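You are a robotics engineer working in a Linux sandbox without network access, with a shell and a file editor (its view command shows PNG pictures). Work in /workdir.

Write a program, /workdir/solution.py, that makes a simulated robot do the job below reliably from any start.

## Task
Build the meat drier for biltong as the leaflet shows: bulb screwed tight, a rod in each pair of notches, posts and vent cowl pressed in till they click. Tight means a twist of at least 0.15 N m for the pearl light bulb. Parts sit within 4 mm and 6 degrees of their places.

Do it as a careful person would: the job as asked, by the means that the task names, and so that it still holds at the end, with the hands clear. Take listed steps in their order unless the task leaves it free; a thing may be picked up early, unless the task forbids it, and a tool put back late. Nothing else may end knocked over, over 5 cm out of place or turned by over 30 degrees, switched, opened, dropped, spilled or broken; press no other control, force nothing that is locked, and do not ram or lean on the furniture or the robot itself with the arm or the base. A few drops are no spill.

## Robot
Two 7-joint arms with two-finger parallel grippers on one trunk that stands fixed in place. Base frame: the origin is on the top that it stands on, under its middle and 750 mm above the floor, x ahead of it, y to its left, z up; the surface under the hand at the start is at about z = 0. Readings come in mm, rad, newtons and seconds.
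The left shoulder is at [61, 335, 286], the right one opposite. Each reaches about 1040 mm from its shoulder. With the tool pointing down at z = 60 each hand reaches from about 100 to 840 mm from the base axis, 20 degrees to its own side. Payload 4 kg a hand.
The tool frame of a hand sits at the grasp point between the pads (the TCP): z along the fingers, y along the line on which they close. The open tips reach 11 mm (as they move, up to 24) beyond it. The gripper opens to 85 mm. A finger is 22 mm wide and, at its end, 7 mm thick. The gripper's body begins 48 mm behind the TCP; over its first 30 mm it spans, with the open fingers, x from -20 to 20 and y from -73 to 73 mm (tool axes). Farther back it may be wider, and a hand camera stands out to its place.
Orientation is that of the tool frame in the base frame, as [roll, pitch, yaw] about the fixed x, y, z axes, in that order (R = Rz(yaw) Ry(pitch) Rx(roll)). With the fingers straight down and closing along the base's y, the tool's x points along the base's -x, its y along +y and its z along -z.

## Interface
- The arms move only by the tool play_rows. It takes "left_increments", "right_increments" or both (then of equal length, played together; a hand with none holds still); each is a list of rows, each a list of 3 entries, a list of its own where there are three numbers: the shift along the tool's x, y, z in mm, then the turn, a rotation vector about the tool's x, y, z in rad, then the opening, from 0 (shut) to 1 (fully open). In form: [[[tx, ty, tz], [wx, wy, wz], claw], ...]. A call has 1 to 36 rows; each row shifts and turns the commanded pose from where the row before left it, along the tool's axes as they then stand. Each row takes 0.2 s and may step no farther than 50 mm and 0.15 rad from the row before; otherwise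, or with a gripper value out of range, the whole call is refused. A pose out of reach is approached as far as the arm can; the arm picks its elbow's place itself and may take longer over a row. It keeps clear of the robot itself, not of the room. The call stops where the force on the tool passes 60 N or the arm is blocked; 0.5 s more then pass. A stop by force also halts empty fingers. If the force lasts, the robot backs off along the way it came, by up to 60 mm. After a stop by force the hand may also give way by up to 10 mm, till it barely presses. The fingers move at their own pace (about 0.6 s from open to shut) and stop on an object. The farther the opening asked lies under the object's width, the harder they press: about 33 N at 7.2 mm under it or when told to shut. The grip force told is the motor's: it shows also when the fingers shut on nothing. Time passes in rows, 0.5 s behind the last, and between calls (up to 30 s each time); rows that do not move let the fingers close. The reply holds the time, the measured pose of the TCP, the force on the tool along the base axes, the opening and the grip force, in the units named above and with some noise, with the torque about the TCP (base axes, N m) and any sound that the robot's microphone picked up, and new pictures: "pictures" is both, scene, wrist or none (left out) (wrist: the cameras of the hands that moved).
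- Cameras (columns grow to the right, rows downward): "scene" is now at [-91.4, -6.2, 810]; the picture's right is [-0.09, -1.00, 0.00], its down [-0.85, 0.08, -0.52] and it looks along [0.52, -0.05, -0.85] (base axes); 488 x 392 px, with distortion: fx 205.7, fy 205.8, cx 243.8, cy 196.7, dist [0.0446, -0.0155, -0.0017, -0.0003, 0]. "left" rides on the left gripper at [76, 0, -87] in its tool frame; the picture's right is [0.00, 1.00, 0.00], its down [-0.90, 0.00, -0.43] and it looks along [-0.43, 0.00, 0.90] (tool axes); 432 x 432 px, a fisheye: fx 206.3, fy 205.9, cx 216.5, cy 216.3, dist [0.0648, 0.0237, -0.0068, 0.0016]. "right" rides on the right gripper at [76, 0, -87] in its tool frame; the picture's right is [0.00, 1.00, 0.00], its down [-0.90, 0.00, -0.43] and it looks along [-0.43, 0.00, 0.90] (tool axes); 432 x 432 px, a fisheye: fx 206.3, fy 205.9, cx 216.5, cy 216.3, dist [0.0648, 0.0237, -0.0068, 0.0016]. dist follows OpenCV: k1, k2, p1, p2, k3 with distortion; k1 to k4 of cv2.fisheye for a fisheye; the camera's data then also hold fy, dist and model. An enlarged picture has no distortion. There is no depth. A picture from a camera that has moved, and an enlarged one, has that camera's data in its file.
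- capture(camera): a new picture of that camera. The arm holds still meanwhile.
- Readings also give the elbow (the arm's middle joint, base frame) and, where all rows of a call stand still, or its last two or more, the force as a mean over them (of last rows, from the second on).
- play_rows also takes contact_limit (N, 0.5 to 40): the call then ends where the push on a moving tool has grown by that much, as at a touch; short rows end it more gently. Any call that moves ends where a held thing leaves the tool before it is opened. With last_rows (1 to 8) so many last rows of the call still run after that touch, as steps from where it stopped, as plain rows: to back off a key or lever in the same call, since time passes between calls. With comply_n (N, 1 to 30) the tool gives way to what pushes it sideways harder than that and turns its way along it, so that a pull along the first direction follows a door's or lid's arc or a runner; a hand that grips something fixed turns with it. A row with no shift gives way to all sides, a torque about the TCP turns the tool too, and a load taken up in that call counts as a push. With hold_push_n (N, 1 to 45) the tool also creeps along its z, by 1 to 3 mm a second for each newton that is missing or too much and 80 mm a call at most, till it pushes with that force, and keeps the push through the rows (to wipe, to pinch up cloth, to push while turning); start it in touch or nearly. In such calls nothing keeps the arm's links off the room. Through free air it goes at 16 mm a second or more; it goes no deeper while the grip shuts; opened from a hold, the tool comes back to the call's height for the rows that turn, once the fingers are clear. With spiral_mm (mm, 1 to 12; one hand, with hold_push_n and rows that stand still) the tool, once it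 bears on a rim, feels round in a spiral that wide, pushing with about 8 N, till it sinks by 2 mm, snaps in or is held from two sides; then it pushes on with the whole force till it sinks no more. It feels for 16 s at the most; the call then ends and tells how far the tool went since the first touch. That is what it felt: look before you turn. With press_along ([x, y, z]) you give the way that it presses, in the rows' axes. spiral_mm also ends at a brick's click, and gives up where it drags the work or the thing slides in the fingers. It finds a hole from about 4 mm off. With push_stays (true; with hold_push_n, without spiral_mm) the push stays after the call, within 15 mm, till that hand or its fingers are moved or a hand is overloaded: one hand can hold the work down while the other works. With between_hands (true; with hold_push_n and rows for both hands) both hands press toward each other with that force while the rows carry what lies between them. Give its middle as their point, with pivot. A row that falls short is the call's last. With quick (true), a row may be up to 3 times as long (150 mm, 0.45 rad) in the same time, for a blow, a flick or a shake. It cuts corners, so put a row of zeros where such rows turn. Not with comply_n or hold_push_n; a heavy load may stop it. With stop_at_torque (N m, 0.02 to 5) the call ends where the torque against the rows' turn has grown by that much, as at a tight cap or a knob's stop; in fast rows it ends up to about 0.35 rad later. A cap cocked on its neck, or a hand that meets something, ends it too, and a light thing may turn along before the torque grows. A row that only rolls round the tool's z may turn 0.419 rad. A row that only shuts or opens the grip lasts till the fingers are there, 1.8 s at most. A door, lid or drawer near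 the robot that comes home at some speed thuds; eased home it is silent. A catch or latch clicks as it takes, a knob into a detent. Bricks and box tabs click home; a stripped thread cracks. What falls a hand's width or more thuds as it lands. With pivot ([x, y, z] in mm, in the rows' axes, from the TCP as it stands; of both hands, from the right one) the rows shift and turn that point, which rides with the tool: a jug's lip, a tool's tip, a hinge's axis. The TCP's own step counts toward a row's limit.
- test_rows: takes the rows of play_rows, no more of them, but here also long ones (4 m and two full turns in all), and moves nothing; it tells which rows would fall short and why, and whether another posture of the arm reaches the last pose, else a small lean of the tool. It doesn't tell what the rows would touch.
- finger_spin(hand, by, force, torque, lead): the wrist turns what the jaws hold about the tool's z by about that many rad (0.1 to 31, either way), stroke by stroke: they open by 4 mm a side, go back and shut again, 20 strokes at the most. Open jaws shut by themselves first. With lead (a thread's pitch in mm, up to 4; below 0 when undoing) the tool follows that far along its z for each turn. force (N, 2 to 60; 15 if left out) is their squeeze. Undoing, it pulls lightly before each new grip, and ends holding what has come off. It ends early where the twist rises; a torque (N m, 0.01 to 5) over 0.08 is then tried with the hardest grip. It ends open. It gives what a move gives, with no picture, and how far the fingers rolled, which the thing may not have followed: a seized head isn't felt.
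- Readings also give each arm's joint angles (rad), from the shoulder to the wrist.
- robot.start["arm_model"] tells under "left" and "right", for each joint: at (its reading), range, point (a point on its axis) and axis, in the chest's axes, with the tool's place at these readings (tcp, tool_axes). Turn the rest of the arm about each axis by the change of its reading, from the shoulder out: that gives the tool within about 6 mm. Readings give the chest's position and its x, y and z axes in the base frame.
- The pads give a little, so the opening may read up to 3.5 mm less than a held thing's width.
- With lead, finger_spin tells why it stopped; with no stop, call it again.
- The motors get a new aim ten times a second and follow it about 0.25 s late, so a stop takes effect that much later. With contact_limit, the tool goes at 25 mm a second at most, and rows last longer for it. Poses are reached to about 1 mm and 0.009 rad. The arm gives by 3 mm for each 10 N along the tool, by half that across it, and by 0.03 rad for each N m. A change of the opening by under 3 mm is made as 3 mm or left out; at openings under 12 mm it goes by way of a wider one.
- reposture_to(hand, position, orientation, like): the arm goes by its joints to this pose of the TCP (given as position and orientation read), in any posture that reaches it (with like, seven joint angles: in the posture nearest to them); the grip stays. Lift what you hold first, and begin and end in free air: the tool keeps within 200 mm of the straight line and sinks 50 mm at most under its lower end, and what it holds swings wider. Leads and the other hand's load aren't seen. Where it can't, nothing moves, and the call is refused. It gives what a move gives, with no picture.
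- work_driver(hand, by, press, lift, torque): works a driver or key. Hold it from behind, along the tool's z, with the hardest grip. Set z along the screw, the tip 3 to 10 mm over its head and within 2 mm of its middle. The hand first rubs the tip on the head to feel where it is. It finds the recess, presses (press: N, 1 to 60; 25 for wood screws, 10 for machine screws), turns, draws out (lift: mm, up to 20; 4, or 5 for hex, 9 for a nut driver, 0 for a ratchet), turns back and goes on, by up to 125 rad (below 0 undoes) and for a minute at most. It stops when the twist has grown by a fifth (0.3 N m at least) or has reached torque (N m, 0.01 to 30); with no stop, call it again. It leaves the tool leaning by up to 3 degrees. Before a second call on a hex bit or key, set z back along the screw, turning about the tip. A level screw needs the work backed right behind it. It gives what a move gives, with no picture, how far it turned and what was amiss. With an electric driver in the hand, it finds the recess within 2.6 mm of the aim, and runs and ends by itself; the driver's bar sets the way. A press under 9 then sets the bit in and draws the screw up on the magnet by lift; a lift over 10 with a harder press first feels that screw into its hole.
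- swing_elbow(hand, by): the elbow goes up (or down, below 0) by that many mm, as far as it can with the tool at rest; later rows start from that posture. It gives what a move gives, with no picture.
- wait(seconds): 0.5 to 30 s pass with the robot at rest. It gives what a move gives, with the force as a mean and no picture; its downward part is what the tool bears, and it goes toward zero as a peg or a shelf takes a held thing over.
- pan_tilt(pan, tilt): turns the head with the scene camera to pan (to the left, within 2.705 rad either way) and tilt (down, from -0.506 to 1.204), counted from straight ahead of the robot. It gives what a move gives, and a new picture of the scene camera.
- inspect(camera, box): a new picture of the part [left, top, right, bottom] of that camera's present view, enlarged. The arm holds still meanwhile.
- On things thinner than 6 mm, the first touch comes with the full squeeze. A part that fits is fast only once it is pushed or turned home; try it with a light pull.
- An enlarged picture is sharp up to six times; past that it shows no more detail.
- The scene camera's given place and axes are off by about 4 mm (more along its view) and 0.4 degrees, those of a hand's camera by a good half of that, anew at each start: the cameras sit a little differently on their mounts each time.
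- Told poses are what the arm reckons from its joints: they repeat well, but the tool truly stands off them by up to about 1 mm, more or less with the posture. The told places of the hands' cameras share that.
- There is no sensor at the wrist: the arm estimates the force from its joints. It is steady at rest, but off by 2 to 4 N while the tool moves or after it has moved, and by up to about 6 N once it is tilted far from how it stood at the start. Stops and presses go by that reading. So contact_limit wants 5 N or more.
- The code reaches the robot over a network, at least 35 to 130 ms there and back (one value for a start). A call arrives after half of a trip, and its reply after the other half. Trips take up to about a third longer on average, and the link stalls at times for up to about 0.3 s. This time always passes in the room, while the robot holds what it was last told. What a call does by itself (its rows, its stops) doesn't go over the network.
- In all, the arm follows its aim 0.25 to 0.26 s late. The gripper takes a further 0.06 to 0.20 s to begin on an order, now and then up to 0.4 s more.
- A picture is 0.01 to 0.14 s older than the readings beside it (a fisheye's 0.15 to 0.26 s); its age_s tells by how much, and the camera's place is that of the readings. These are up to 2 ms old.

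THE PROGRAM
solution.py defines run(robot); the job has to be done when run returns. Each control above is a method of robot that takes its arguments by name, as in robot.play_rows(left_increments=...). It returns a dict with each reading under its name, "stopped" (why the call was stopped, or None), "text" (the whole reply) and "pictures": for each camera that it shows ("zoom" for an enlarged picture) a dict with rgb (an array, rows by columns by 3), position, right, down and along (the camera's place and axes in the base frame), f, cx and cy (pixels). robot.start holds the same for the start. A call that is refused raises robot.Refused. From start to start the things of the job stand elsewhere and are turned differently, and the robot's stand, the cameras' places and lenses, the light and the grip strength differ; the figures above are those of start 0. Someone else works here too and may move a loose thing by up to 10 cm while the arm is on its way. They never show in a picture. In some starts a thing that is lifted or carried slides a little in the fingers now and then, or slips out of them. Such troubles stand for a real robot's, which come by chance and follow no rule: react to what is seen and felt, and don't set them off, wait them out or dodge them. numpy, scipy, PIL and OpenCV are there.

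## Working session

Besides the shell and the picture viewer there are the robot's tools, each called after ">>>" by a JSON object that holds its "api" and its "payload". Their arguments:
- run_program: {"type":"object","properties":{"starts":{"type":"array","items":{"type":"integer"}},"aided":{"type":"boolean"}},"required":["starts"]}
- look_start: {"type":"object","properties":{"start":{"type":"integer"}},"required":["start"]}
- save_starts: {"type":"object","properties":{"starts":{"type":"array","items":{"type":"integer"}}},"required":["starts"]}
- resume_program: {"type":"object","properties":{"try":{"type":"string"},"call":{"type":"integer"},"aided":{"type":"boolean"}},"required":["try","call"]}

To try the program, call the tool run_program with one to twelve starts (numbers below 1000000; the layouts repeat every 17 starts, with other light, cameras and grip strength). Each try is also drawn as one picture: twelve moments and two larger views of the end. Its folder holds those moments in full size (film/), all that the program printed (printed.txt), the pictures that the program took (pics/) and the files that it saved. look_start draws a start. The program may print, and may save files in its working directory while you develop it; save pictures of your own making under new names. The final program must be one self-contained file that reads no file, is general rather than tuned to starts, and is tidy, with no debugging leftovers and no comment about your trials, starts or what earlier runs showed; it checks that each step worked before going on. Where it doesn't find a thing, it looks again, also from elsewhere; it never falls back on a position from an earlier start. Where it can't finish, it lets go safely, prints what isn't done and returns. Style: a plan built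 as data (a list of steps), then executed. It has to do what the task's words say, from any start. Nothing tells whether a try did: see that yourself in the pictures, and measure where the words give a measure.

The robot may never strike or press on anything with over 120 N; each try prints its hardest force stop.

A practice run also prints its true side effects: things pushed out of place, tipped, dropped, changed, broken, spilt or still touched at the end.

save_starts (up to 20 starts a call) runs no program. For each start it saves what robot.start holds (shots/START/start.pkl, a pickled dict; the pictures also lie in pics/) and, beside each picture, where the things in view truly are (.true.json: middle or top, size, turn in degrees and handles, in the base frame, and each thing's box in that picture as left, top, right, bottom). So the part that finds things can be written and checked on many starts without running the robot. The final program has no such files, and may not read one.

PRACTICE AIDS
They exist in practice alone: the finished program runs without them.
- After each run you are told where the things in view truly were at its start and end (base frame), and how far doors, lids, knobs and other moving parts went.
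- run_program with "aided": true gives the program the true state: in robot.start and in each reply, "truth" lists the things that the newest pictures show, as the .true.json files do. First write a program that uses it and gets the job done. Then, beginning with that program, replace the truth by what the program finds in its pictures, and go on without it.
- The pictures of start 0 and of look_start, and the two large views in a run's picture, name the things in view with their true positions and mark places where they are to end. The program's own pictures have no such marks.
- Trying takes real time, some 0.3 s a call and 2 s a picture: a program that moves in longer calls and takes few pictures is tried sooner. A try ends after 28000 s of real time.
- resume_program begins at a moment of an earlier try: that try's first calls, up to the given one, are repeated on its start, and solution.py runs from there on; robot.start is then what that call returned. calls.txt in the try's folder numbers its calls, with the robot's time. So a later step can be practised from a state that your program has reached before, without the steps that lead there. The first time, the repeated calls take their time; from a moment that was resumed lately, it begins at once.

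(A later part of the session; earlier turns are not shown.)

```bash
cd /workdir; python3 - <<'E'
import json,pickle
import numpy as np
for s in range(17):
    d=pickle.load(open(f'shots/{s}/start.pkl','rb'))
    print('== start',s, d['left_position'], d['right_position'], d['chest position'], d['head pan, tilt'], d['pictures']['scene']['position'], d['pictures']['scene']['f'], d['pictures']['scene']['rgb'].shape, d['pictures']['left']['rgb'].shape, d['pictures']['left']['f'])
    th={}
    for c in ['scene','left','right']:
        for t in json.load(open(f'shots/{s}/pics/000_{c}.true.json'))['things']:
            th[(t['name'],tuple(t['centre']))]=t
    for k,t in sorted(th.items()):
        print('  ',t['name'],t['centre'],t['size'],t['yaw'],t['tilt'],t['foot_top_z'], {a:b for a,b in t.items() if a not in ('name','centre','size','yaw','tilt','foot_top_z','box')} or '')
E
```

```text
== start 0 [446.4, 111.2, 312.9] [467.7, -276.6, 289.0] [-0.2, -0.1, 285.9] [-0.089, 1.023] [-91.4  -6.2 810. ] 205.7 (392, 488, 3) (432, 432, 3) 206.3
   bulb guard [598.0, -371.0, 59.0] [57.0, 57.0, 94.0] 135.0 0 [12.0, 106.0] 
   clear side pane [161.0, 143.0, 111.0] [3.0, 170.0, 198.0] 135.0 2 [12.0, 210.0] 
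   clear side pane [203.0, 101.0, 111.0] [3.0, 170.0, 198.0] 135.0 2 [12.0, 210.0] 
   corner post [291.0, 274.0, 121.0] [20.0, 20.0, 218.0] 135.0 0 [12.0, 230.0] 
   corner post [331.0, 235.0, 121.0] [20.0, 20.0, 218.0] 135.0 0 [12.0, 230.0] 
   corner post [370.0, 195.0, 121.0] [20.0, 20.0, 218.0] 135.0 0 [12.0, 230.0] 
   corner post [410.0, 156.0, 121.0] [20.0, 20.0, 218.0] 135.0 0 [12.0, 230.0] 
   drier lid [775.0, -280.0, 29.0] [224.0, 164.0, 33.0] 153.0 0 [12.0, 45.0] 
   end panel [246.0, 58.0, 111.0] [3.0, 110.0, 198.0] 135.0 2 [12.0, 210.0] 
   end panel [285.0, 19.0, 111.0] [3.0, 110.0, 198.0] 135.0 2 [12.0, 210.0] 
   hanging rod [527.0, -52.0, 28.0] [204.0, 8.0, 8.0] 135.0 15 [23.0, 33.0] 
   hanging rod [557.0, -22.0, 28.0] [204.0, 8.0, 8.0] 135.0 15 [23.0, 33.0] 
   hanging rod [587.0, 7.0, 28.0] [204.0, 8.0, 8.0] 135.0 15 [23.0, 33.0] 
   meat drier leaflet [421.0, -469.0, 133.0] [420.0, 193.0, 265.0] 127.0 0 [0.0, 265.0] 
   pearl light bulb [527.0, -314.0, 47.0] [45.0, 45.0, 70.0] 135.0 0 [12.0, 82.0] 
   vent cowl [699.0, -482.0, 28.0] [56.0, 56.0, 31.0] 77.0 0 [12.0, 43.0] 
== start 1 [368.9, 73.3, 334.3] [377.3, -262.9, 368.7] [-0.1, 0.1, 285.9] [0.038, 1.047] [-92.8   2.5 808.3] 194.8 (392, 488, 3) (432, 432, 3) 206.3
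   bulb guard [598.0, -371.0, 59.0] [57.0, 57.0, 94.0] 135.0 0 [12.0, 106.0] 
   clear side pane [161.0, 143.0, 111.0] [3.0, 170.0, 198.0] 135.0 2 [12.0, 210.0] 
   clear side pane [203.0, 101.0, 111.0] [3.0, 170.0, 198.0] 135.0 2 [12.0, 210.0] 
   corner post [291.0, 274.0, 121.0] [20.0, 20.0, 218.0] 135.0 0 [12.0, 230.0] 
   corner post [331.0, 235.0, 121.0] [20.0, 20.0, 218.0] 135.0 0 [12.0, 230.0] 
   corner post [370.0, 195.0, 121.0] [20.0, 20.0, 218.0] 135.0 0 [12.0, 230.0] 
   corner post [410.0, 156.0, 121.0] [20.0, 20.0, 218.0] 135.0 0 [12.0, 230.0] 
   drier lid [752.0, -273.0, 29.0] [224.0, 164.0, 33.0] -47.0 0 [12.0, 45.0] 
   end panel [246.0, 58.0, 111.0] [3.0, 110.0, 198.0] 135.0 2 [12.0, 210.0] 
   end panel [285.0, 19.0, 111.0] [3.0, 110.0, 198.0] 135.0 2 [12.0, 210.0] 
   hanging rod [527.0, -52.0, 28.0] [204.0, 8.0, 8.0] 135.0 15 [23.0, 33.0] 
   hanging rod [557.0, -22.0, 28.0] [204.0, 8.0, 8.0] 135.0 15 [23.0, 33.0] 
   hanging rod [587.0, 7.0, 28.0] [204.0, 8.0, 8.0] 135.0 15 [23.0, 33.0] 
   meat drier leaflet [430.0, -483.0, 133.0] [420.0, 193.0, 265.0] 130.0 0 [0.0, 265.0] 
   pearl light bulb [582.0, -287.0, 31.0] [45.0, 45.0, 70.0] 22.0 78 [-6.0, 68.0] 
   vent cowl [668.0, -442.0, 28.0] [56.0, 56.0, 31.0] 135.0 0 [12.0, 43.0] 
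== start 2 [536.8, 83.0, 335.1] [362.0, -283.0, 365.7] [-0.2, -0.0, 286.0] [0.044, 1.009] [-90.3   3.  810.9] 193.3 (392, 488, 3) (432, 432, 3) 206.3
   bulb guard [598.0, -371.0, 59.0] [57.0, 57.0, 94.0] 135.0 0 [12.0, 106.0] 
   clear side pane [161.0, 143.0, 111.0] [3.0, 170.0, 198.0] 135.0 2 [12.0, 210.0] 
   clear side pane [203.0, 101.0, 111.0] [3.0, 170.0, 198.0] 135.0 2 [12.0, 210.0] 
   corner post [291.0, 274.0, 121.0] [20.0, 20.0, 218.0] 135.0 0 [12.0, 230.0] 
   corner post [331.0, 235.0, 121.0] [20.0, 20.0, 218.0] 135.0 0 [12.0, 230.0] 
   corner post [370.0, 195.0, 121.0] [20.0, 20.0, 218.0] 135.0 0 [12.0, 230.0] 
   corner post [410.0, 156.0, 121.0] [20.0, 20.0, 218.0] 135.0 0 [12.0, 230.0] 
   drier lid [741.0, -201.0, 29.0] [224.0, 164.0, 33.0] 122.0 0 [12.0, 45.0] 
   end panel [246.0, 58.0, 111.0] [3.0, 110.0, 198.0] 135.0 2 [12.0, 210.0] 
   end panel [285.0, 19.0, 111.0] [3.0, 110.0, 198.0] 135.0 2 [12.0, 210.0] 
   hanging rod [527.0, -52.0, 28.0] [204.0, 8.0, 8.0] 135.0 15 [23.0, 33.0] 
   hanging rod [557.0, -22.0, 28.0] [204.0, 8.0, 8.0] 135.0 15 [23.0, 33.0] 
   hanging rod [587.0, 7.0, 28.0] [204.0, 8.0, 8.0] 135.0 15 [23.0, 33.0] 
   meat drier leaflet [457.0, -479.0, 133.0] [420.0, 193.0, 265.0] 132.0 0 [0.0, 265.0] 
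   pearl light bulb [541.0, -279.0, 32.0] [45.0, 45.0, 70.0] -64.0 76 [0.0, 63.0] 
   vent cowl [687.0, -403.0, 28.0] [56.0, 56.0, 31.0] -109.0 0 [12.0, 43.0] 
== start 3 [369.3, 70.9, 351.7] [398.1, -230.3, 360.6] [-0.0, 0.0, 285.8] [0.023, 1.031] [-91.7   1.6 809.4] 208.1 (392, 488, 3) (432, 432, 3) 206.3
   bulb guard [659.0, -379.0, 59.0] [57.0, 57.0, 94.0] -135.0 0 [12.0, 106.0] 
   clear side pane [161.0, 143.0, 111.0] [3.0, 170.0, 198.0] 135.0 2 [12.0, 210.0] 
   clear side pane [203.0, 101.0, 111.0] [3.0, 170.0, 198.0] 135.0 2 [12.0, 210.0] 
   corner post [291.0, 274.0, 121.0] [20.0, 20.0, 218.0] 135.0 0 [12.0, 230.0] 
   corner post [331.0, 235.0, 121.0] [20.0, 20.0, 218.0] 135.0 0 [12.0, 230.0] 
   corner post [371.0, 195.0, 121.0] [20.0, 20.0, 218.0] 135.0 0 [12.0, 230.0] 
   corner post [410.0, 156.0, 121.0] [20.0, 20.0, 218.0] 135.0 0 [12.0, 230.0] 
   drier base [438.0, -141.0, 40.0] [224.0, 164.0, 56.0] 135.0 0 [12.0, 68.0] 
   drier lid [780.0, -245.0, 29.0] [224.0, 164.0, 33.0] -57.0 0 [12.0, 45.0] 
   end panel [246.0, 58.0, 111.0] [3.0, 110.0, 198.0] 135.0 2 [12.0, 210.0] 
   end panel [285.0, 19.0, 111.0] [3.0, 110.0, 198.0] 135.0 2 [12.0, 210.0] 
   hanging rod [527.0, -52.0, 28.0] [204.0, 8.0, 8.0] 135.0 15 [23.0, 33.0] 
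   hanging rod [557.0, -23.0, 28.0] [204.0, 8.0, 8.0] 135.0 15 [23.0, 33.0] 
   hanging rod [587.0, 7.0, 28.0] [204.0, 8.0, 8.0] 135.0 15 [23.0, 33.0] 
   pearl light bulb [305.0, -260.0, 19.0] [45.0, 45.0, 70.0] -146.0 77 [-16.0, 54.0] 
   vent cowl [698.0, -465.0, 28.0] [56.0, 56.0, 31.0] 55.0 0 [12.0, 43.0] 
== start 4 [367.1, 85.6, 345.0] [511.6, -361.0, 317.1] [0.1, 0.1, 285.9] [-0.031, 1.002] [-89.8  -2.2 811.4] 231.9 (392, 488, 3) (432, 432, 3) 206.3
   bulb guard [598.0, -371.0, 59.0] [57.0, 57.0, 94.0] 135.0 0 [12.0, 106.0] 
   clear side pane [161.0, 143.0, 111.0] [3.0, 170.0, 198.0] 135.0 2 [12.0, 210.0] 
   clear side pane [203.0, 101.0, 111.0] [3.0, 170.0, 198.0] 135.0 2 [12.0, 210.0] 
   corner post [291.0, 274.0, 121.0] [20.0, 20.0, 218.0] 135.0 0 [12.0, 230.0] 
   corner post [331.0, 235.0, 121.0] [20.0, 20.0, 218.0] 135.0 0 [12.0, 230.0] 
   corner post [370.0, 195.0, 121.0] [20.0, 20.0, 218.0] 135.0 0 [12.0, 230.0] 
   corner post [410.0, 156.0, 121.0] [20.0, 20.0, 218.0] 135.0 0 [12.0, 230.0] 
   drier lid [760.0, -268.0, 29.0] [224.0, 164.0, 33.0] 46.0 0 [12.0, 45.0] 
   end panel [246.0, 58.0, 111.0] [3.0, 110.0, 198.0] 135.0 2 [12.0, 210.0] 
   end panel [285.0, 19.0, 111.0] [3.0, 110.0, 198.0] 135.0 2 [12.0, 210.0] 
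   hanging rod [527.0, -52.0, 28.0] [204.0, 8.0, 8.0] 135.0 15 [23.0, 33.0] 
   hanging rod [557.0, -22.0, 28.0] [204.0, 8.0, 8.0] 135.0 15 [23.0, 33.0] 
   hanging rod [587.0, 7.0, 28.0] [204.0, 8.0, 8.0] 135.0 15 [23.0, 33.0] 
   meat drier leaflet [439.0, -461.0, 133.0] [420.0, 193.0, 265.0] 132.0 0 [0.0, 265.0] 
   pearl light bulb [584.0, -267.0, 31.0] [45.0, 45.0, 70.0] -110.0 77 [-4.0, 66.0] 
   vent cowl [737.0, -488.0, 22.0] [56.0, 56.0, 31.0] -69.0 25 [-8.0, 51.0] 
== start 5 [367.5, 78.1, 388.5] [323.7, -713.5, 287.6] [0.1, 0.0, 285.8] [-0.063, 1.068] [-94.2  -4.1 806.9] 212.2 (392, 488, 3) (432, 432, 3) 206.3
   bulb guard [608.0, -405.0, 59.0] [57.0, 57.0, 94.0] 45.0 0 [12.0, 106.0] 
   clear side pane [161.0, 143.0, 111.0] [3.0, 170.0, 198.0] 135.0 2 [12.0, 210.0] 
   clear side pane [203.0, 101.0, 111.0] [3.0, 170.0, 198.0] 135.0 2 [12.0, 210.0] 
   corner post [291.0, 274.0, 121.0] [20.0, 20.0, 218.0] 135.0 0 [12.0, 230.0] 
   corner post [331.0, 235.0, 121.0] [20.0, 20.0, 218.0] 135.0 0 [12.0, 230.0] 
   corner post [370.0, 195.0, 121.0] [20.0, 20.0, 218.0] 135.0 0 [12.0, 230.0] 
   corner post [410.0, 156.0, 121.0] [20.0, 20.0, 218.0] 135.0 0 [12.0, 230.0] 
   drier lid [732.0, -272.0, 29.0] [224.0, 164.0, 33.0] 135.0 0 [12.0, 45.0] 
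   end panel [246.0, 58.0, 111.0] [3.0, 110.0, 198.0] 135.0 2 [12.0, 210.0] 
   end panel [285.0, 19.0, 111.0] [3.0, 110.0, 198.0] 135.0 2 [12.0, 210.0] 
   hanging rod [527.0, -52.0, 28.0] [204.0, 8.0, 8.0] 135.0 15 [23.0, 33.0] 
   hanging rod [557.0, -22.0, 28.0] [204.0, 8.0, 8.0] 135.0 15 [23.0, 33.0] 
   hanging rod [587.0, 7.0, 28.0] [204.0, 8.0, 8.0] 135.0 15 [23.0, 33.0] 
   pearl light bulb [569.0, -352.0, 31.0] [45.0, 45.0, 70.0] -94.0 77 [-7.0, 70.0] 
   rubber stamp [163.0, -870.0, 109.0] [62.0, 32.0, 78.0] 45.0 0 [70.0, 148.0] {'handles': [[163.0, -870.0, 131.0]]}
   vent cowl [740.0, -483.0, 22.0] [56.0, 56.0, 31.0] -52.0 27 [-6.0, 50.0] 
== start 6 [366.2, 86.4, 365.3] [447.3, -309.6, 313.2] [-0.1, -0.1, 285.7] [-0.04, 1.007] [-89.2  -2.9 809.6] 233.8 (392, 488, 3) (432, 432, 3) 206.3
   bulb guard [608.0, -393.0, 59.0] [57.0, 57.0, 94.0] -54.0 0 [12.0, 106.0] 
   clear side pane [161.0, 143.0, 111.0] [3.0, 170.0, 198.0] 135.0 2 [12.0, 210.0] 
   clear side pane [203.0, 101.0, 111.0] [3.0, 170.0, 198.0] 135.0 2 [12.0, 210.0] 
   corner post [291.0, 274.0, 121.0] [20.0, 20.0, 218.0] 135.0 0 [12.0, 230.0] 
   corner post [331.0, 235.0, 121.0] [20.0, 20.0, 218.0] 135.0 0 [12.0, 230.0] 
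   corner post [370.0, 195.0, 121.0] [20.0, 20.0, 218.0] 135.0 0 [12.0, 230.0] 
   corner post [410.0, 156.0, 121.0] [20.0, 20.0, 218.0] 135.0 0 [12.0, 230.0] 
   drier lid [732.0, -272.0, 29.0] [224.0, 164.0, 33.0] 135.0 0 [12.0, 45.0] 
   end panel [246.0, 58.0, 111.0] [3.0, 110.0, 198.0] 135.0 2 [12.0, 210.0] 
   end panel [285.0, 19.0, 111.0] [3.0, 110.0, 198.0] 135.0 2 [12.0, 210.0] 
   hanging rod [527.0, -52.0, 28.0] [204.0, 8.0, 8.0] 135.0 15 [23.0, 33.0] 
   hanging rod [557.0, -22.0, 28.0] [204.0, 8.0, 8.0] 135.0 15 [23.0, 33.0] 
   hanging rod [587.0, 7.0, 28.0] [204.0, 8.0, 8.0] 135.0 15 [23.0, 33.0] 
   meat drier leaflet [433.0, -447.0, 133.0] [420.0, 193.0, 265.0] 135.0 0 [0.0, 265.0] 
   pearl light bulb [552.0, -276.0, 31.0] [45.0, 45.0, 70.0] -62.0 77 [-4.0, 66.0] 
   vent cowl [702.0, -463.0, 28.0] [56.0, 56.0, 31.0] 49.0 0 [12.0, 43.0] 
== start 7 [368.6, 76.7, 365.9] [470.5, -272.1, 317.0] [0.1, -0.0, 285.6] [0.002, 1.075] [-94.7   0.  806.4] 207.8 (392, 488, 3) (432, 432, 3) 206.3
   bulb guard [614.0, -359.0, 59.0] [57.0, 57.0, 94.0] -66.0 0 [12.0, 106.0] 
   clear side pane [161.0, 143.0, 111.0] [3.0, 170.0, 198.0] 135.0 2 [12.0, 210.0] 
   clear side pane [203.0, 101.0, 111.0] [3.0, 170.0, 198.0] 135.0 2 [12.0, 210.0] 
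   corner post [291.0, 274.0, 121.0] [20.0, 20.0, 218.0] 135.0 0 [12.0, 230.0] 
   corner post [331.0, 235.0, 121.0] [20.0, 20.0, 218.0] 135.0 0 [12.0, 230.0] 
   corner post [370.0, 195.0, 121.0] [20.0, 20.0, 218.0] 135.0 0 [12.0, 230.0] 
   corner post [410.0, 156.0, 121.0] [20.0, 20.0, 218.0] 135.0 0 [12.0, 230.0] 
   drier lid [732.0, -272.0, 29.0] [224.0, 164.0, 33.0] 135.0 0 [12.0, 45.0] 
   end panel [246.0, 58.0, 111.0] [3.0, 110.0, 198.0] 135.0 2 [12.0, 210.0] 
   end panel [285.0, 19.0, 111.0] [3.0, 110.0, 198.0] 135.0 2 [12.0, 210.0] 
   hanging rod [527.0, -52.0, 28.0] [204.0, 8.0, 8.0] 135.0 15 [23.0, 33.0] 
   hanging rod [557.0, -22.0, 28.0] [204.0, 8.0, 8.0] 135.0 15 [23.0, 33.0] 
   hanging rod [587.0, 7.0, 28.0] [204.0, 8.0, 8.0] 135.0 15 [23.0, 33.0] 
   meat drier leaflet [424.0, -454.0, 133.0] [420.0, 193.0, 265.0] 133.0 0 [0.0, 265.0] 
   pearl light bulb [527.0, -314.0, 47.0] [45.0, 45.0, 70.0] 135.0 0 [12.0, 82.0] 
   vent cowl [691.0, -464.0, 28.0] [56.0, 56.0, 31.0] -1.0 0 [12.0, 43.0] 
== start 8 [447.0, 109.5, 330.5] [332.1, -176.4, 385.1] [0.0, -0.1, 285.7] [0.009, 1.009] [-9.010e+01  5.000e-01  8.109e+02] 203.0 (392, 488, 3) (432, 432, 3) 206.3
   bulb guard [615.0, -345.0, 59.0] [57.0, 57.0, 94.0] -153.0 0 [12.0, 106.0] 
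   clear side pane [161.0, 143.0, 111.0] [3.0, 170.0, 198.0] 135.0 2 [12.0, 210.0] 
   clear side pane [203.0, 101.0, 111.0] [3.0, 170.0, 198.0] 135.0 2 [12.0, 210.0] 
   corner post [291.0, 274.0, 121.0] [20.0, 20.0, 218.0] 135.0 0 [12.0, 230.0] 
   corner post [331.0, 235.0, 121.0] [20.0, 20.0, 218.0] 135.0 0 [12.0, 230.0] 
   corner post [370.0, 195.0, 121.0] [20.0, 20.0, 218.0] 135.0 0 [12.0, 230.0] 
   corner post [410.0, 156.0, 121.0] [20.0, 20.0, 218.0] 135.0 0 [12.0, 230.0] 
   drier base [438.0, -141.0, 40.0] [224.0, 164.0, 56.0] 135.0 0 [12.0, 68.0] 
   drier lid [732.0, -272.0, 29.0] [224.0, 164.0, 33.0] 135.0 0 [12.0, 45.0] 
   end panel [246.0, 58.0, 111.0] [3.0, 110.0, 198.0] 135.0 2 [12.0, 210.0] 
   end panel [285.0, 19.0, 111.0] [3.0, 110.0, 198.0] 135.0 2 [12.0, 210.0] 
   hanging rod [527.0, -52.0, 28.0] [204.0, 8.0, 8.0] 135.0 15 [23.0, 33.0] 
   hanging rod [557.0, -22.0, 28.0] [204.0, 8.0, 8.0] 135.0 15 [23.0, 33.0] 
   hanging rod [587.0, 7.0, 28.0] [204.0, 8.0, 8.0] 135.0 15 [23.0, 33.0] 
   pearl light bulb [563.0, -291.0, 31.0] [45.0, 45.0, 70.0] 79.0 77 [-4.0, 66.0] 
   vent cowl [714.0, -435.0, 28.0] [56.0, 56.0, 31.0] 123.0 0 [12.0, 43.0] 
== start 9 [369.7, 72.4, 341.1] [363.1, -282.1, 359.3] [-0.0, 0.0, 285.7] [-0.049, 1.028] [-91.6  -3.3 809.5] 225.2 (392, 488, 3) (432, 432, 3) 206.3
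   bulb guard [598.0, -371.0, 59.0] [57.0, 57.0, 94.0] 135.0 0 [12.0, 106.0] 
   clear side pane [161.0, 143.0, 111.0] [3.0, 170.0, 198.0] 135.0 2 [12.0, 210.0] 
   clear side pane [203.0, 101.0, 111.0] [3.0, 170.0, 198.0] 135.0 2 [12.0, 210.0] 
   corner post [291.0, 274.0, 121.0] [20.0, 20.0, 218.0] 135.0 0 [12.0, 230.0] 
   corner post [331.0, 235.0, 121.0] [20.0, 20.0, 218.0] 135.0 0 [12.0, 230.0] 
   corner post [370.0, 195.0, 121.0] [20.0, 20.0, 218.0] 135.0 0 [12.0, 230.0] 
   corner post [410.0, 156.0, 121.0] [20.0, 20.0, 218.0] 135.0 0 [12.0, 230.0] 
   drier lid [778.0, -281.0, 29.0] [224.0, 164.0, 33.0] 32.0 0 [12.0, 45.0] 
   end panel [246.0, 58.0, 111.0] [3.0, 110.0, 198.0] 135.0 2 [12.0, 210.0] 
   end panel [285.0, 19.0, 111.0] [3.0, 110.0, 198.0] 135.0 2 [12.0, 210.0] 
   hanging rod [527.0, -52.0, 28.0] [204.0, 8.0, 8.0] 135.0 15 [23.0, 33.0] 
   hanging rod [557.0, -22.0, 28.0] [204.0, 8.0, 8.0] 135.0 15 [23.0, 33.0] 
   hanging rod [587.0, 7.0, 28.0] [204.0, 8.0, 8.0] 135.0 15 [23.0, 33.0] 
   meat drier leaflet [443.0, -448.0, 133.0] [420.0, 193.0, 265.0] 134.0 0 [0.0, 265.0] 
   pearl light bulb [578.0, -262.0, 31.0] [45.0, 45.0, 70.0] 31.0 77 [-4.0, 66.0] 
   vent cowl [668.0, -442.0, 28.0] [56.0, 56.0, 31.0] 135.0 0 [12.0, 43.0] 
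== start 10 [536.1, 86.9, 335.9] [518.1, -301.9, 282.7] [-0.1, 0.1, 285.8] [-0.019, 1.002] [-89.7  -1.4 811.4] 239.2 (392, 488, 3) (432, 432, 3) 206.3
   bulb guard [569.0, -293.0, 59.0] [57.0, 57.0, 94.0] -34.0 0 [12.0, 106.0] 
   clear side pane [161.0, 143.0, 111.0] [3.0, 170.0, 198.0] 135.0 2 [12.0, 210.0] 
   clear side pane [203.0, 101.0, 111.0] [3.0, 170.0, 198.0] 135.0 2 [12.0, 210.0] 
   corner post [291.0, 274.0, 121.0] [20.0, 20.0, 218.0] 135.0 0 [12.0, 230.0] 
   corner post [331.0, 235.0, 121.0] [20.0, 20.0, 218.0] 135.0 0 [12.0, 230.0] 
   corner post [370.0, 195.0, 121.0] [20.0, 20.0, 218.0] 135.0 0 [12.0, 230.0] 
   corner post [410.0, 156.0, 121.0] [20.0, 20.0, 218.0] 135.0 0 [12.0, 230.0] 
   drier lid [732.0, -272.0, 29.0] [224.0, 164.0, 33.0] 135.0 0 [12.0, 45.0] 
   end panel [246.0, 58.0, 111.0] [3.0, 110.0, 198.0] 135.0 2 [12.0, 210.0] 
   end panel [285.0, 19.0, 111.0] [3.0, 110.0, 198.0] 135.0 2 [12.0, 210.0] 
   hanging rod [527.0, -52.0, 28.0] [204.0, 8.0, 8.0] 135.0 15 [23.0, 33.0] 
   hanging rod [557.0, -22.0, 28.0] [204.0, 8.0, 8.0] 135.0 15 [23.0, 33.0] 
   hanging rod [587.0, 7.0, 28.0] [204.0, 8.0, 8.0] 135.0 15 [23.0, 33.0] 
   meat drier leaflet [454.0, -465.0, 133.0] [420.0, 193.0, 265.0] 131.0 0 [0.0, 265.0] 
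   pearl light bulb [732.0, -487.0, 24.0] [45.0, 45.0, 70.0] 83.0 95 [-10.0, 57.0] 
   vent cowl [636.0, -372.0, 28.0] [56.0, 56.0, 31.0] -19.0 0 [12.0, 43.0] 
== start 11 [446.6, 108.1, 328.2] [481.5, -252.2, 283.4] [-0.1, -0.2, 285.8] [0.021, 1.044] [-92.5   1.5 808.5] 187.4 (392, 488, 3) (432, 432, 3) 206.3
   bulb guard [637.0, -183.0, 59.0] [57.0, 57.0, 94.0] 49.0 0 [12.0, 106.0] 
   clear side pane [161.0, 143.0, 111.0] [3.0, 170.0, 198.0] 135.0 2 [12.0, 210.0] 
   clear side pane [203.0, 101.0, 111.0] [3.0, 170.0, 198.0] 135.0 2 [12.0, 210.0] 
   corner post [291.0, 274.0, 121.0] [20.0, 20.0, 218.0] 135.0 0 [12.0, 230.0] 
   corner post [331.0, 235.0, 121.0] [20.0, 20.0, 218.0] 135.0 0 [12.0, 230.0] 
   corner post [370.0, 195.0, 121.0] [20.0, 20.0, 218.0] 135.0 0 [12.0, 230.0] 
   corner post [410.0, 156.0, 121.0] [20.0, 20.0, 218.0] 135.0 0 [12.0, 230.0] 
   drier base [438.0, -141.0, 40.0] [224.0, 164.0, 56.0] 135.0 0 [12.0, 68.0] 
   drier lid [784.0, -295.0, 29.0] [224.0, 164.0, 33.0] -32.0 0 [12.0, 45.0] 
   end panel [246.0, 58.0, 111.0] [3.0, 110.0, 198.0] 135.0 2 [12.0, 210.0] 
   end panel [285.0, 19.0, 111.0] [3.0, 110.0, 198.0] 135.0 2 [12.0, 210.0] 
   hanging rod [527.0, -52.0, 28.0] [204.0, 8.0, 8.0] 135.0 15 [23.0, 33.0] 
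   hanging rod [557.0, -22.0, 28.0] [204.0, 8.0, 8.0] 135.0 15 [23.0, 33.0] 
   hanging rod [587.0, 7.0, 28.0] [204.0, 8.0, 8.0] 135.0 15 [23.0, 33.0] 
   pearl light bulb [547.0, -277.0, 31.0] [45.0, 45.0, 70.0] 18.0 77 [-4.0, 66.0] 
   vent cowl [679.0, -465.0, 28.0] [56.0, 56.0, 31.0] -158.0 0 [12.0, 43.0] 
== start 12 [536.9, 80.1, 344.1] [387.5, -248.5, 380.3] [0.0, -0.1, 285.7] [-0.056, 1.007] [-90.2  -3.9 811.1] 203.2 (392, 488, 3) (432, 432, 3) 206.3
   bulb guard [598.0, -371.0, 59.0] [57.0, 57.0, 94.0] 135.0 0 [12.0, 106.0] 
   clear side pane [161.0, 143.0, 111.0] [3.0, 170.0, 198.0] 135.0 2 [12.0, 210.0] 
   clear side pane [203.0, 101.0, 111.0] [3.0, 170.0, 198.0] 135.0 2 [12.0, 210.0] 
   corner post [291.0, 274.0, 121.0] [20.0, 20.0, 218.0] 135.0 0 [12.0, 230.0] 
   corner post [331.0, 235.0, 121.0] [20.0, 20.0, 218.0] 135.0 0 [12.0, 230.0] 
   corner post [371.0, 195.0, 121.0] [20.0, 20.0, 218.0] 135.0 0 [12.0, 230.0] 
   corner post [410.0, 156.0, 121.0] [20.0, 20.0, 218.0] 135.0 0 [12.0, 230.0] 
   drier base [438.0, -141.0, 40.0] [224.0, 164.0, 56.0] 135.0 0 [12.0, 68.0] 
   drier lid [708.0, -261.0, 29.0] [224.0, 164.0, 33.0] -59.0 0 [12.0, 45.0] 
   end panel [246.0, 58.0, 111.0] [3.0, 110.0, 198.0] 135.0 2 [12.0, 210.0] 
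   end panel [285.0, 19.0, 111.0] [3.0, 110.0, 198.0] 135.0 2 [12.0, 210.0] 
   hanging rod [527.0, -52.0, 28.0] [204.0, 8.0, 8.0] 135.0 15 [23.0, 33.0] 
   hanging rod [557.0, -23.0, 28.0] [204.0, 8.0, 8.0] 135.0 15 [23.0, 33.0] 
   hanging rod [587.0, 7.0, 28.0] [204.0, 8.0, 8.0] 135.0 15 [23.0, 33.0] 
   pearl light bulb [298.0, -224.0, 19.0] [45.0, 45.0, 70.0] 126.0 77 [-16.0, 54.0] 
   vent cowl [668.0, -442.0, 28.0] [56.0, 56.0, 31.0] 135.0 0 [12.0, 43.0] 
== start 13 [540.9, 49.8, 284.8] [400.1, -226.1, 376.2] [-0.1, -0.1, 285.7] [-0.038, 1.025] [-91.3  -2.7 809.8] 242.6 (392, 488, 3) (432, 432, 3) 206.3
   bulb guard [613.0, -407.0, 59.0] [57.0, 57.0, 94.0] 142.0 0 [12.0, 106.0] 
   clear side pane [161.0, 143.0, 111.0] [3.0, 170.0, 198.0] 135.0 2 [12.0, 210.0] 
   clear side pane [203.0, 101.0, 111.0] [3.0, 170.0, 198.0] 135.0 2 [12.0, 210.0] 
   corner post [291.0, 274.0, 121.0] [20.0, 20.0, 218.0] 135.0 0 [12.0, 230.0] 
   corner post [331.0, 235.0, 121.0] [20.0, 20.0, 218.0] 135.0 0 [12.0, 230.0] 
   corner post [371.0, 195.0, 121.0] [20.0, 20.0, 218.0] 135.0 0 [12.0, 230.0] 
   corner post [410.0, 156.0, 121.0] [20.0, 20.0, 218.0] 135.0 0 [12.0, 230.0] 
   drier board [484.0, -95.0, 18.0] [880.0, 340.0, 36.0] 135.0 0 [0.0, 36.0] 
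   drier lid [704.0, -260.0, 29.0] [224.0, 164.0, 33.0] -28.0 0 [12.0, 45.0] 
   end panel [246.0, 58.0, 111.0] [3.0, 110.0, 198.0] 135.0 2 [12.0, 210.0] 
   end panel [285.0, 19.0, 111.0] [3.0, 110.0, 198.0] 135.0 2 [12.0, 210.0] 
   hanging rod [527.0, -52.0, 28.0] [204.0, 8.0, 8.0] 135.0 15 [23.0, 33.0] 
   hanging rod [557.0, -23.0, 28.0] [204.0, 8.0, 8.0] 135.0 15 [23.0, 33.0] 
   hanging rod [587.0, 7.0, 28.0] [204.0, 8.0, 8.0] 135.0 15 [23.0, 33.0] 
   pearl light bulb [527.0, -315.0, 47.0] [45.0, 45.0, 70.0] 135.0 0 [12.0, 82.0] 
   vent cowl [767.0, -464.0, 16.0] [56.0, 56.0, 31.0] -57.0 3 [-1.0, 34.0] 
== start 14 [361.8, 104.1, 360.3] [465.0, -281.8, 346.8] [0.1, -0.2, 285.7] [-0.133, 1.084] [-95.8  -8.6 805.9] 197.9 (392, 488, 3) (432, 432, 3) 206.3
   bulb guard [617.0, -364.0, 59.0] [57.0, 57.0, 94.0] -180.0 0 [12.0, 106.0] 
   clear side pane [161.0, 143.0, 111.0] [3.0, 170.0, 198.0] 135.0 2 [12.0, 210.0] 
   clear side pane [203.0, 101.0, 111.0] [3.0, 170.0, 198.0] 135.0 2 [12.0, 210.0] 
   corner post [291.0, 274.0, 121.0] [20.0, 20.0, 218.0] 135.0 0 [12.0, 230.0] 
   corner post [331.0, 235.0, 121.0] [20.0, 20.0, 218.0] 135.0 0 [12.0, 230.0] 
   corner post [370.0, 195.0, 121.0] [20.0, 20.0, 218.0] 135.0 0 [12.0, 230.0] 
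   corner post [410.0, 156.0, 121.0] [20.0, 20.0, 218.0] 135.0 0 [12.0, 230.0] 
   drier lid [787.0, -261.0, 29.0] [224.0, 164.0, 33.0] -139.0 0 [12.0, 45.0] 
   end panel [246.0, 58.0, 111.0] [3.0, 110.0, 198.0] 135.0 2 [12.0, 210.0] 
   end panel [285.0, 19.0, 111.0] [3.0, 110.0, 198.0] 135.0 2 [12.0, 210.0] 
   hanging rod [527.0, -52.0, 28.0] [204.0, 8.0, 8.0] 135.0 15 [23.0, 33.0] 
   hanging rod [557.0, -22.0, 28.0] [204.0, 8.0, 8.0] 135.0 15 [23.0, 33.0] 
   hanging rod [587.0, 7.0, 28.0] [204.0, 8.0, 8.0] 135.0 15 [23.0, 33.0] 
   meat drier leaflet [425.0, -458.0, 133.0] [420.0, 193.0, 265.0] 138.0 0 [0.0, 265.0] 
   pearl light bulb [568.0, -251.0, 31.0] [45.0, 45.0, 70.0] 37.0 77 [-3.0, 65.0] 
   vent cowl [714.0, -476.0, 28.0] [56.0, 56.0, 31.0] 114.0 0 [12.0, 43.0] 
== start 15 [366.0, 88.0, 331.6] [372.3, -269.2, 354.9] [-0.0, 0.1, 285.7] [0.03, 1.035] [-91.9   1.9 809.2] 187.5 (392, 488, 3) (432, 432, 3) 206.3
   bulb guard [587.0, -359.0, 59.0] [57.0, 57.0, 94.0] 55.0 0 [12.0, 106.0] 
   clear side pane [161.0, 143.0, 111.0] [3.0, 170.0, 198.0] 135.0 2 [12.0, 210.0] 
   clear side pane [203.0, 101.0, 111.0] [3.0, 170.0, 198.0] 135.0 2 [12.0, 210.0] 
   corner post [291.0, 274.0, 121.0] [20.0, 20.0, 218.0] 135.0 0 [12.0, 230.0] 
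   corner post [331.0, 235.0, 121.0] [20.0, 20.0, 218.0] 135.0 0 [12.0, 230.0] 
   corner post [370.0, 195.0, 121.0] [20.0, 20.0, 218.0] 135.0 0 [12.0, 230.0] 
   corner post [410.0, 156.0, 121.0] [20.0, 20.0, 218.0] 135.0 0 [12.0, 230.0] 
   drier lid [757.0, -226.0, 29.0] [224.0, 164.0, 33.0] -36.0 0 [12.0, 45.0] 
   end panel [246.0, 58.0, 111.0] [3.0, 110.0, 198.0] 135.0 2 [12.0, 210.0] 
   end panel [285.0, 19.0, 111.0] [3.0, 110.0, 198.0] 135.0 2 [12.0, 210.0] 
   hanging rod [527.0, -52.0, 28.0] [204.0, 8.0, 8.0] 135.0 15 [23.0, 33.0] 
   hanging rod [557.0, -22.0, 28.0] [204.0, 8.0, 8.0] 135.0 15 [23.0, 33.0] 
   hanging rod [587.0, 7.0, 28.0] [204.0, 8.0, 8.0] 135.0 15 [23.0, 33.0] 
   meat drier leaflet [418.0, -460.0, 133.0] [420.0, 193.0, 265.0] 131.0 0 [0.0, 265.0] 
   pearl light bulb [654.0, -438.0, 31.0] [45.0, 45.0, 70.0] -154.0 78 [-6.0, 68.0] 
   vent cowl [752.0, -473.0, 22.0] [56.0, 56.0, 31.0] 139.0 25 [-5.0, 48.0] 
== start 16 [539.0, 71.8, 311.7] [452.6, -301.7, 363.3] [0.2, 0.1, 285.7] [-0.063, 1.012] [-90.6  -4.5 810.7] 187.6 (392, 488, 3) (432, 432, 3) 206.3
   bulb guard [634.0, -362.0, 59.0] [57.0, 57.0, 94.0] 68.0 0 [12.0, 106.0] 
   clear side pane [161.0, 143.0, 111.0] [3.0, 170.0, 198.0] 135.0 2 [12.0, 210.0] 
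   clear side pane [203.0, 101.0, 111.0] [3.0, 170.0, 198.0] 135.0 2 [12.0, 210.0] 
   corner post [291.0, 274.0, 121.0] [20.0, 20.0, 218.0] 135.0 0 [12.0, 230.0] 
   corner post [331.0, 235.0, 121.0] [20.0, 20.0, 218.0] 135.0 0 [12.0, 230.0] 
   corner post [370.0, 195.0, 121.0] [20.0, 20.0, 218.0] 135.0 0 [12.0, 230.0] 
   corner post [410.0, 156.0, 121.0] [20.0, 20.0, 218.0] 135.0 0 [12.0, 230.0] 
   drier lid [732.0, -272.0, 29.0] [224.0, 164.0, 33.0] 135.0 0 [12.0, 45.0] 
   end panel [246.0, 58.0, 111.0] [3.0, 110.0, 198.0] 135.0 2 [12.0, 210.0] 
   end panel [285.0, 19.0, 111.0] [3.0, 110.0, 198.0] 135.0 2 [12.0, 210.0] 
   hanging rod [527.0, -52.0, 28.0] [204.0, 8.0, 8.0] 135.0 15 [23.0, 33.0] 
   hanging rod [557.0, -22.0, 28.0] [204.0, 8.0, 8.0] 135.0 15 [23.0, 33.0] 
   hanging rod [587.0, 7.0, 28.0] [204.0, 8.0, 8.0] 135.0 15 [23.0, 33.0] 
   meat drier leaflet [467.0, -480.0, 133.0] [420.0, 193.0, 265.0] 136.0 0 [0.0, 265.0] 
   pearl light bulb [529.0, -257.0, 31.0] [45.0, 45.0, 70.0] 97.0 77 [-7.0, 70.0] 
   vent cowl [694.0, -467.0, 28.0] [56.0, 56.0, 31.0] 151.0 0 [12.0, 43.0] 
```

```bash
cd /workdir; mkdir -p v; python3 - <<'E'
import pickle, numpy as np, cv2
from PIL import Image
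ims=[]
for s in range(17):
    d=pickle.load(open(f'shots/{s}/start.pkl','rb'))
    im=d['pictures']['scene']['rgb'].copy()
    im=cv2.resize(im,(488,392))
    cv2.putText(im,str(s),(5,25),0,1,(255,255,0),2)
    ims.append(im)
ims.append(ims[0]*0)
Image.fromarray(np.vstack([np.hstack(ims[i*3:i*3+3]) for i in range(3)])).save('v/a.png')
Image.fromarray(np.vstack([np.hstack(ims[9+i*3:9+i*3+3]) for i in range(3)])).save('v/b.png')
E
```

```text
(no output)
```

View /workdir/v/a.png

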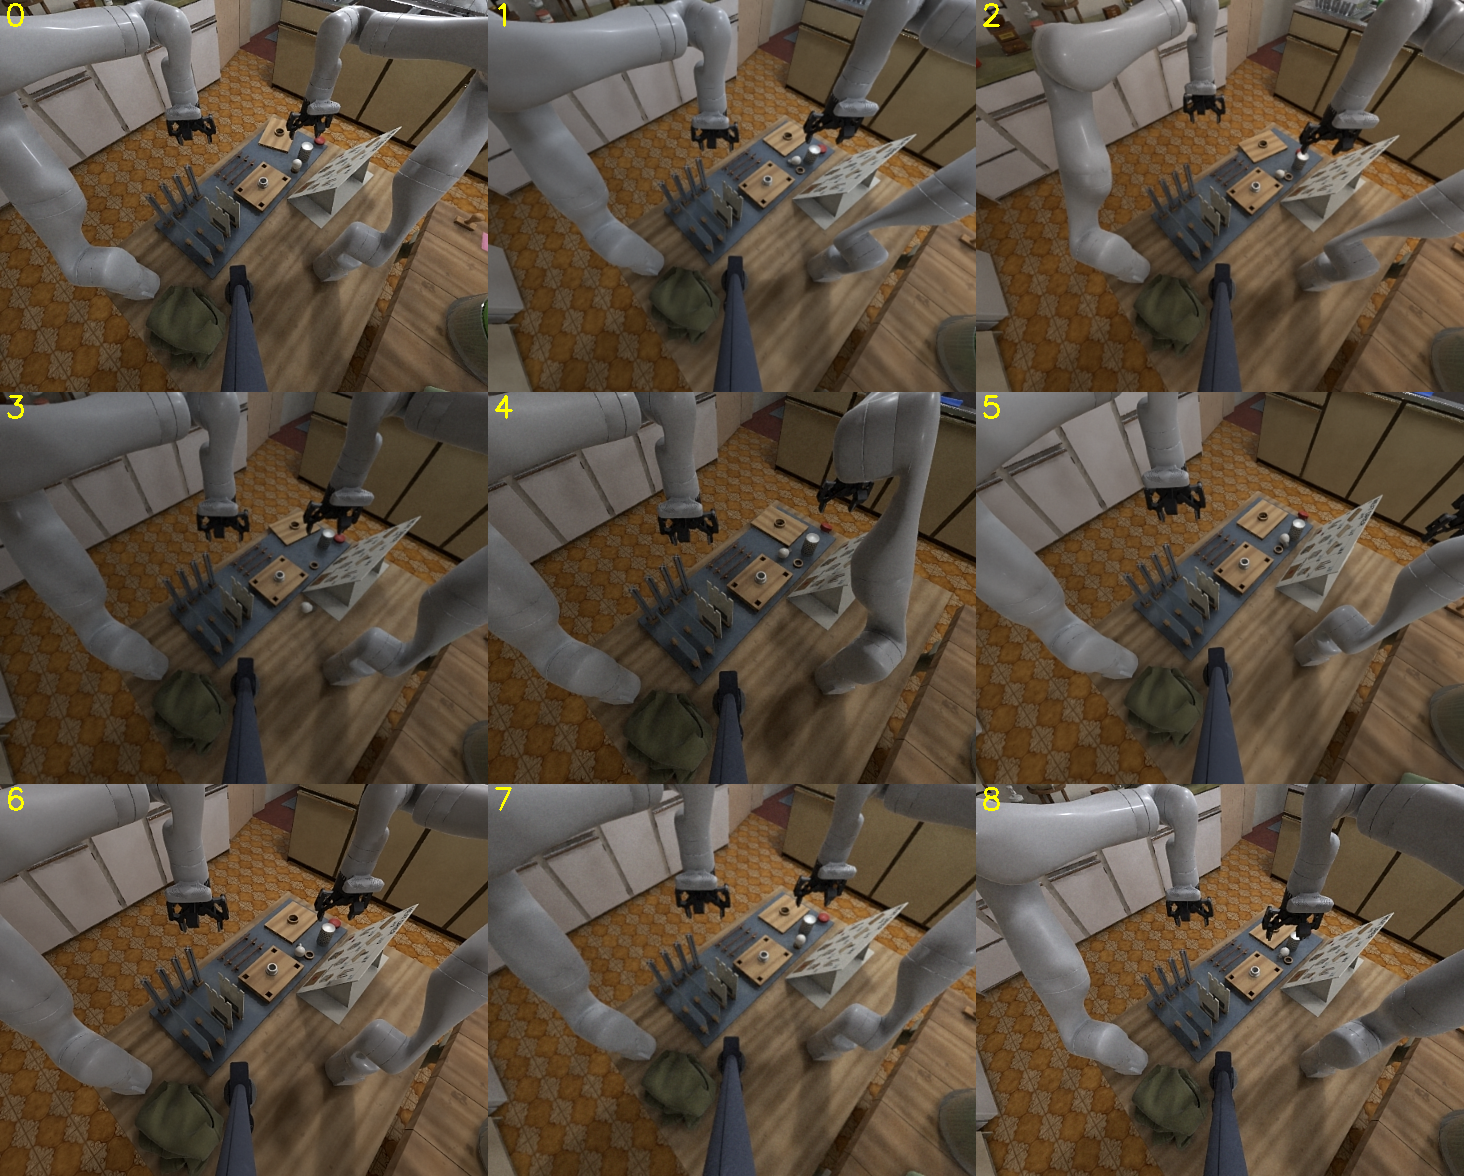

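View /workdir/v/b.png

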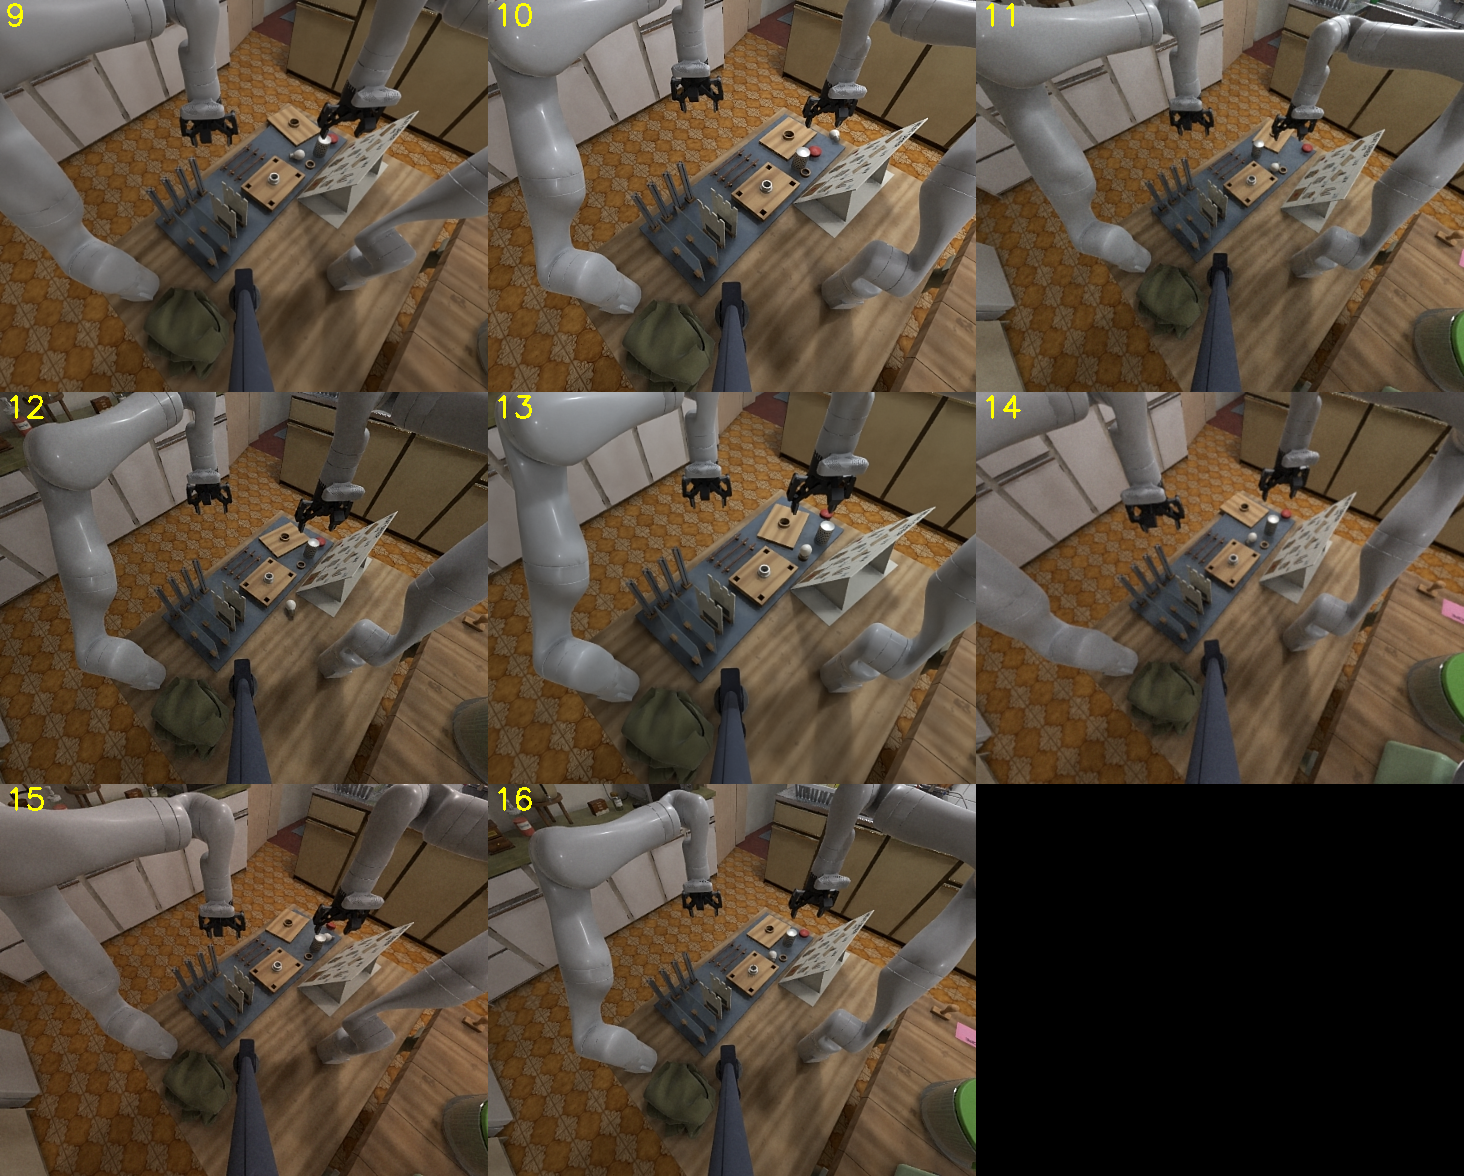

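```bash
cd /workdir; cat > lib0.py <<'E'
import numpy as np, cv2, pickle, os
from scipy.spatial.transform import Rotation as Rot
def Rz(a): return Rot.from_euler('z',a,degrees=True).as_matrix()
def Ry(a): return Rot.from_euler('y',a,degrees=True).as_matrix()
def Rx(a): return Rot.from_euler('x',a,degrees=True).as_matrix()
DOWN=np.diag([-1.,1,-1])
def down(yaw,lean=0): return Rz(yaw)@Ry(lean)@DOWN
class Bot:
    def __init__(s,robot):
        s.r=robot; s.last=robot.start; s.claw={'left':1.,'right':1.}; s.n=0
    def pose(s,h):
        return np.array(s.last[h+'_position']), Rot.from_euler('xyz',s.last[h+'_orientation']).as_matrix()
    def move(s,h,p,R=None,claw=None,step=40,rstep=0.14,**kw):
        p0,R0=s.pose(h)
        p=np.array(p,float)
        if R is None: R=R0
        if claw is not None: s.claw[h]=claw
        w=Rot.from_matrix(R0.T@R).as_rotvec()
        n=int(max(1,np.ceil(np.linalg.norm(p-p0)/step),np.ceil(np.linalg.norm(w)/rstep)))
        rows=[];Rc=R0
        for i in range(n):
            rows.append([list(Rc.T@(p-p0)/n),list(w/n),s.claw[h]])
            Rc=Rc@Rot.from_rotvec(w/n).as_matrix()
        for i in range(0,n,36):
            s.last=s.r.play_rows(**{h+'_increments':rows[i:i+36]},**kw)
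        print(h,'->',np.round(p,1),'at',s.last[h+'_position'],s.last['stopped'],s.last[h+'_joint angles'])
        return s.last
    def save(s,name,pic):
        pickle.dump(pic,open(name+'.pkl','wb'))
        cv2.imwrite(name+'.png',pic['rgb'][...,::-1])
    def cap(s,cam,name):
        r=s.r.capture(camera=cam); s.save(name,r['pictures'][cam]); return r
    def zoom(s,cam,box,name):
        r=s.r.inspect(camera=cam,box=box); s.save(name,r['pictures']['zoom']); return r
def look_pose(cam_pos,target,roll_up=(0,0,1)):
    a=np.array(target,float)-cam_pos; a/=np.linalg.norm(a)
    r=np.cross(a,roll_up); r/=np.linalg.norm(r); d=np.cross(a,r)
    C=np.array([[0,1,0],[-0.9023,0,-0.431],[-0.431,0,0.9023]]).T
    R=np.array([r,d,a]).T@C.T
    return np.array(cam_pos)-R@np.array([76,0,-87.]),R
E
cat > solution.py <<'E'
import sys,os
sys.path.insert(0,'/workdir')
def run(robot):
    print(os.getcwd(), os.listdir('.'))
    from lib0 import Bot,down,np
    b=Bot(robot)
    r=b.zoom('right',[0,10,240,250],'leaf0')
    print(r['text']); print({k:(v if k!='rgb' else v.shape) for k,v in r['pictures']['zoom'].items()})
    b.zoom('scene',[140,110,410,280],'sc0')
    b.zoom('scene',[140,150,250,270],'sc1')
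    b.zoom('scene',[210,110,330,220],'sc2')
E
```

```text
(no output)
```

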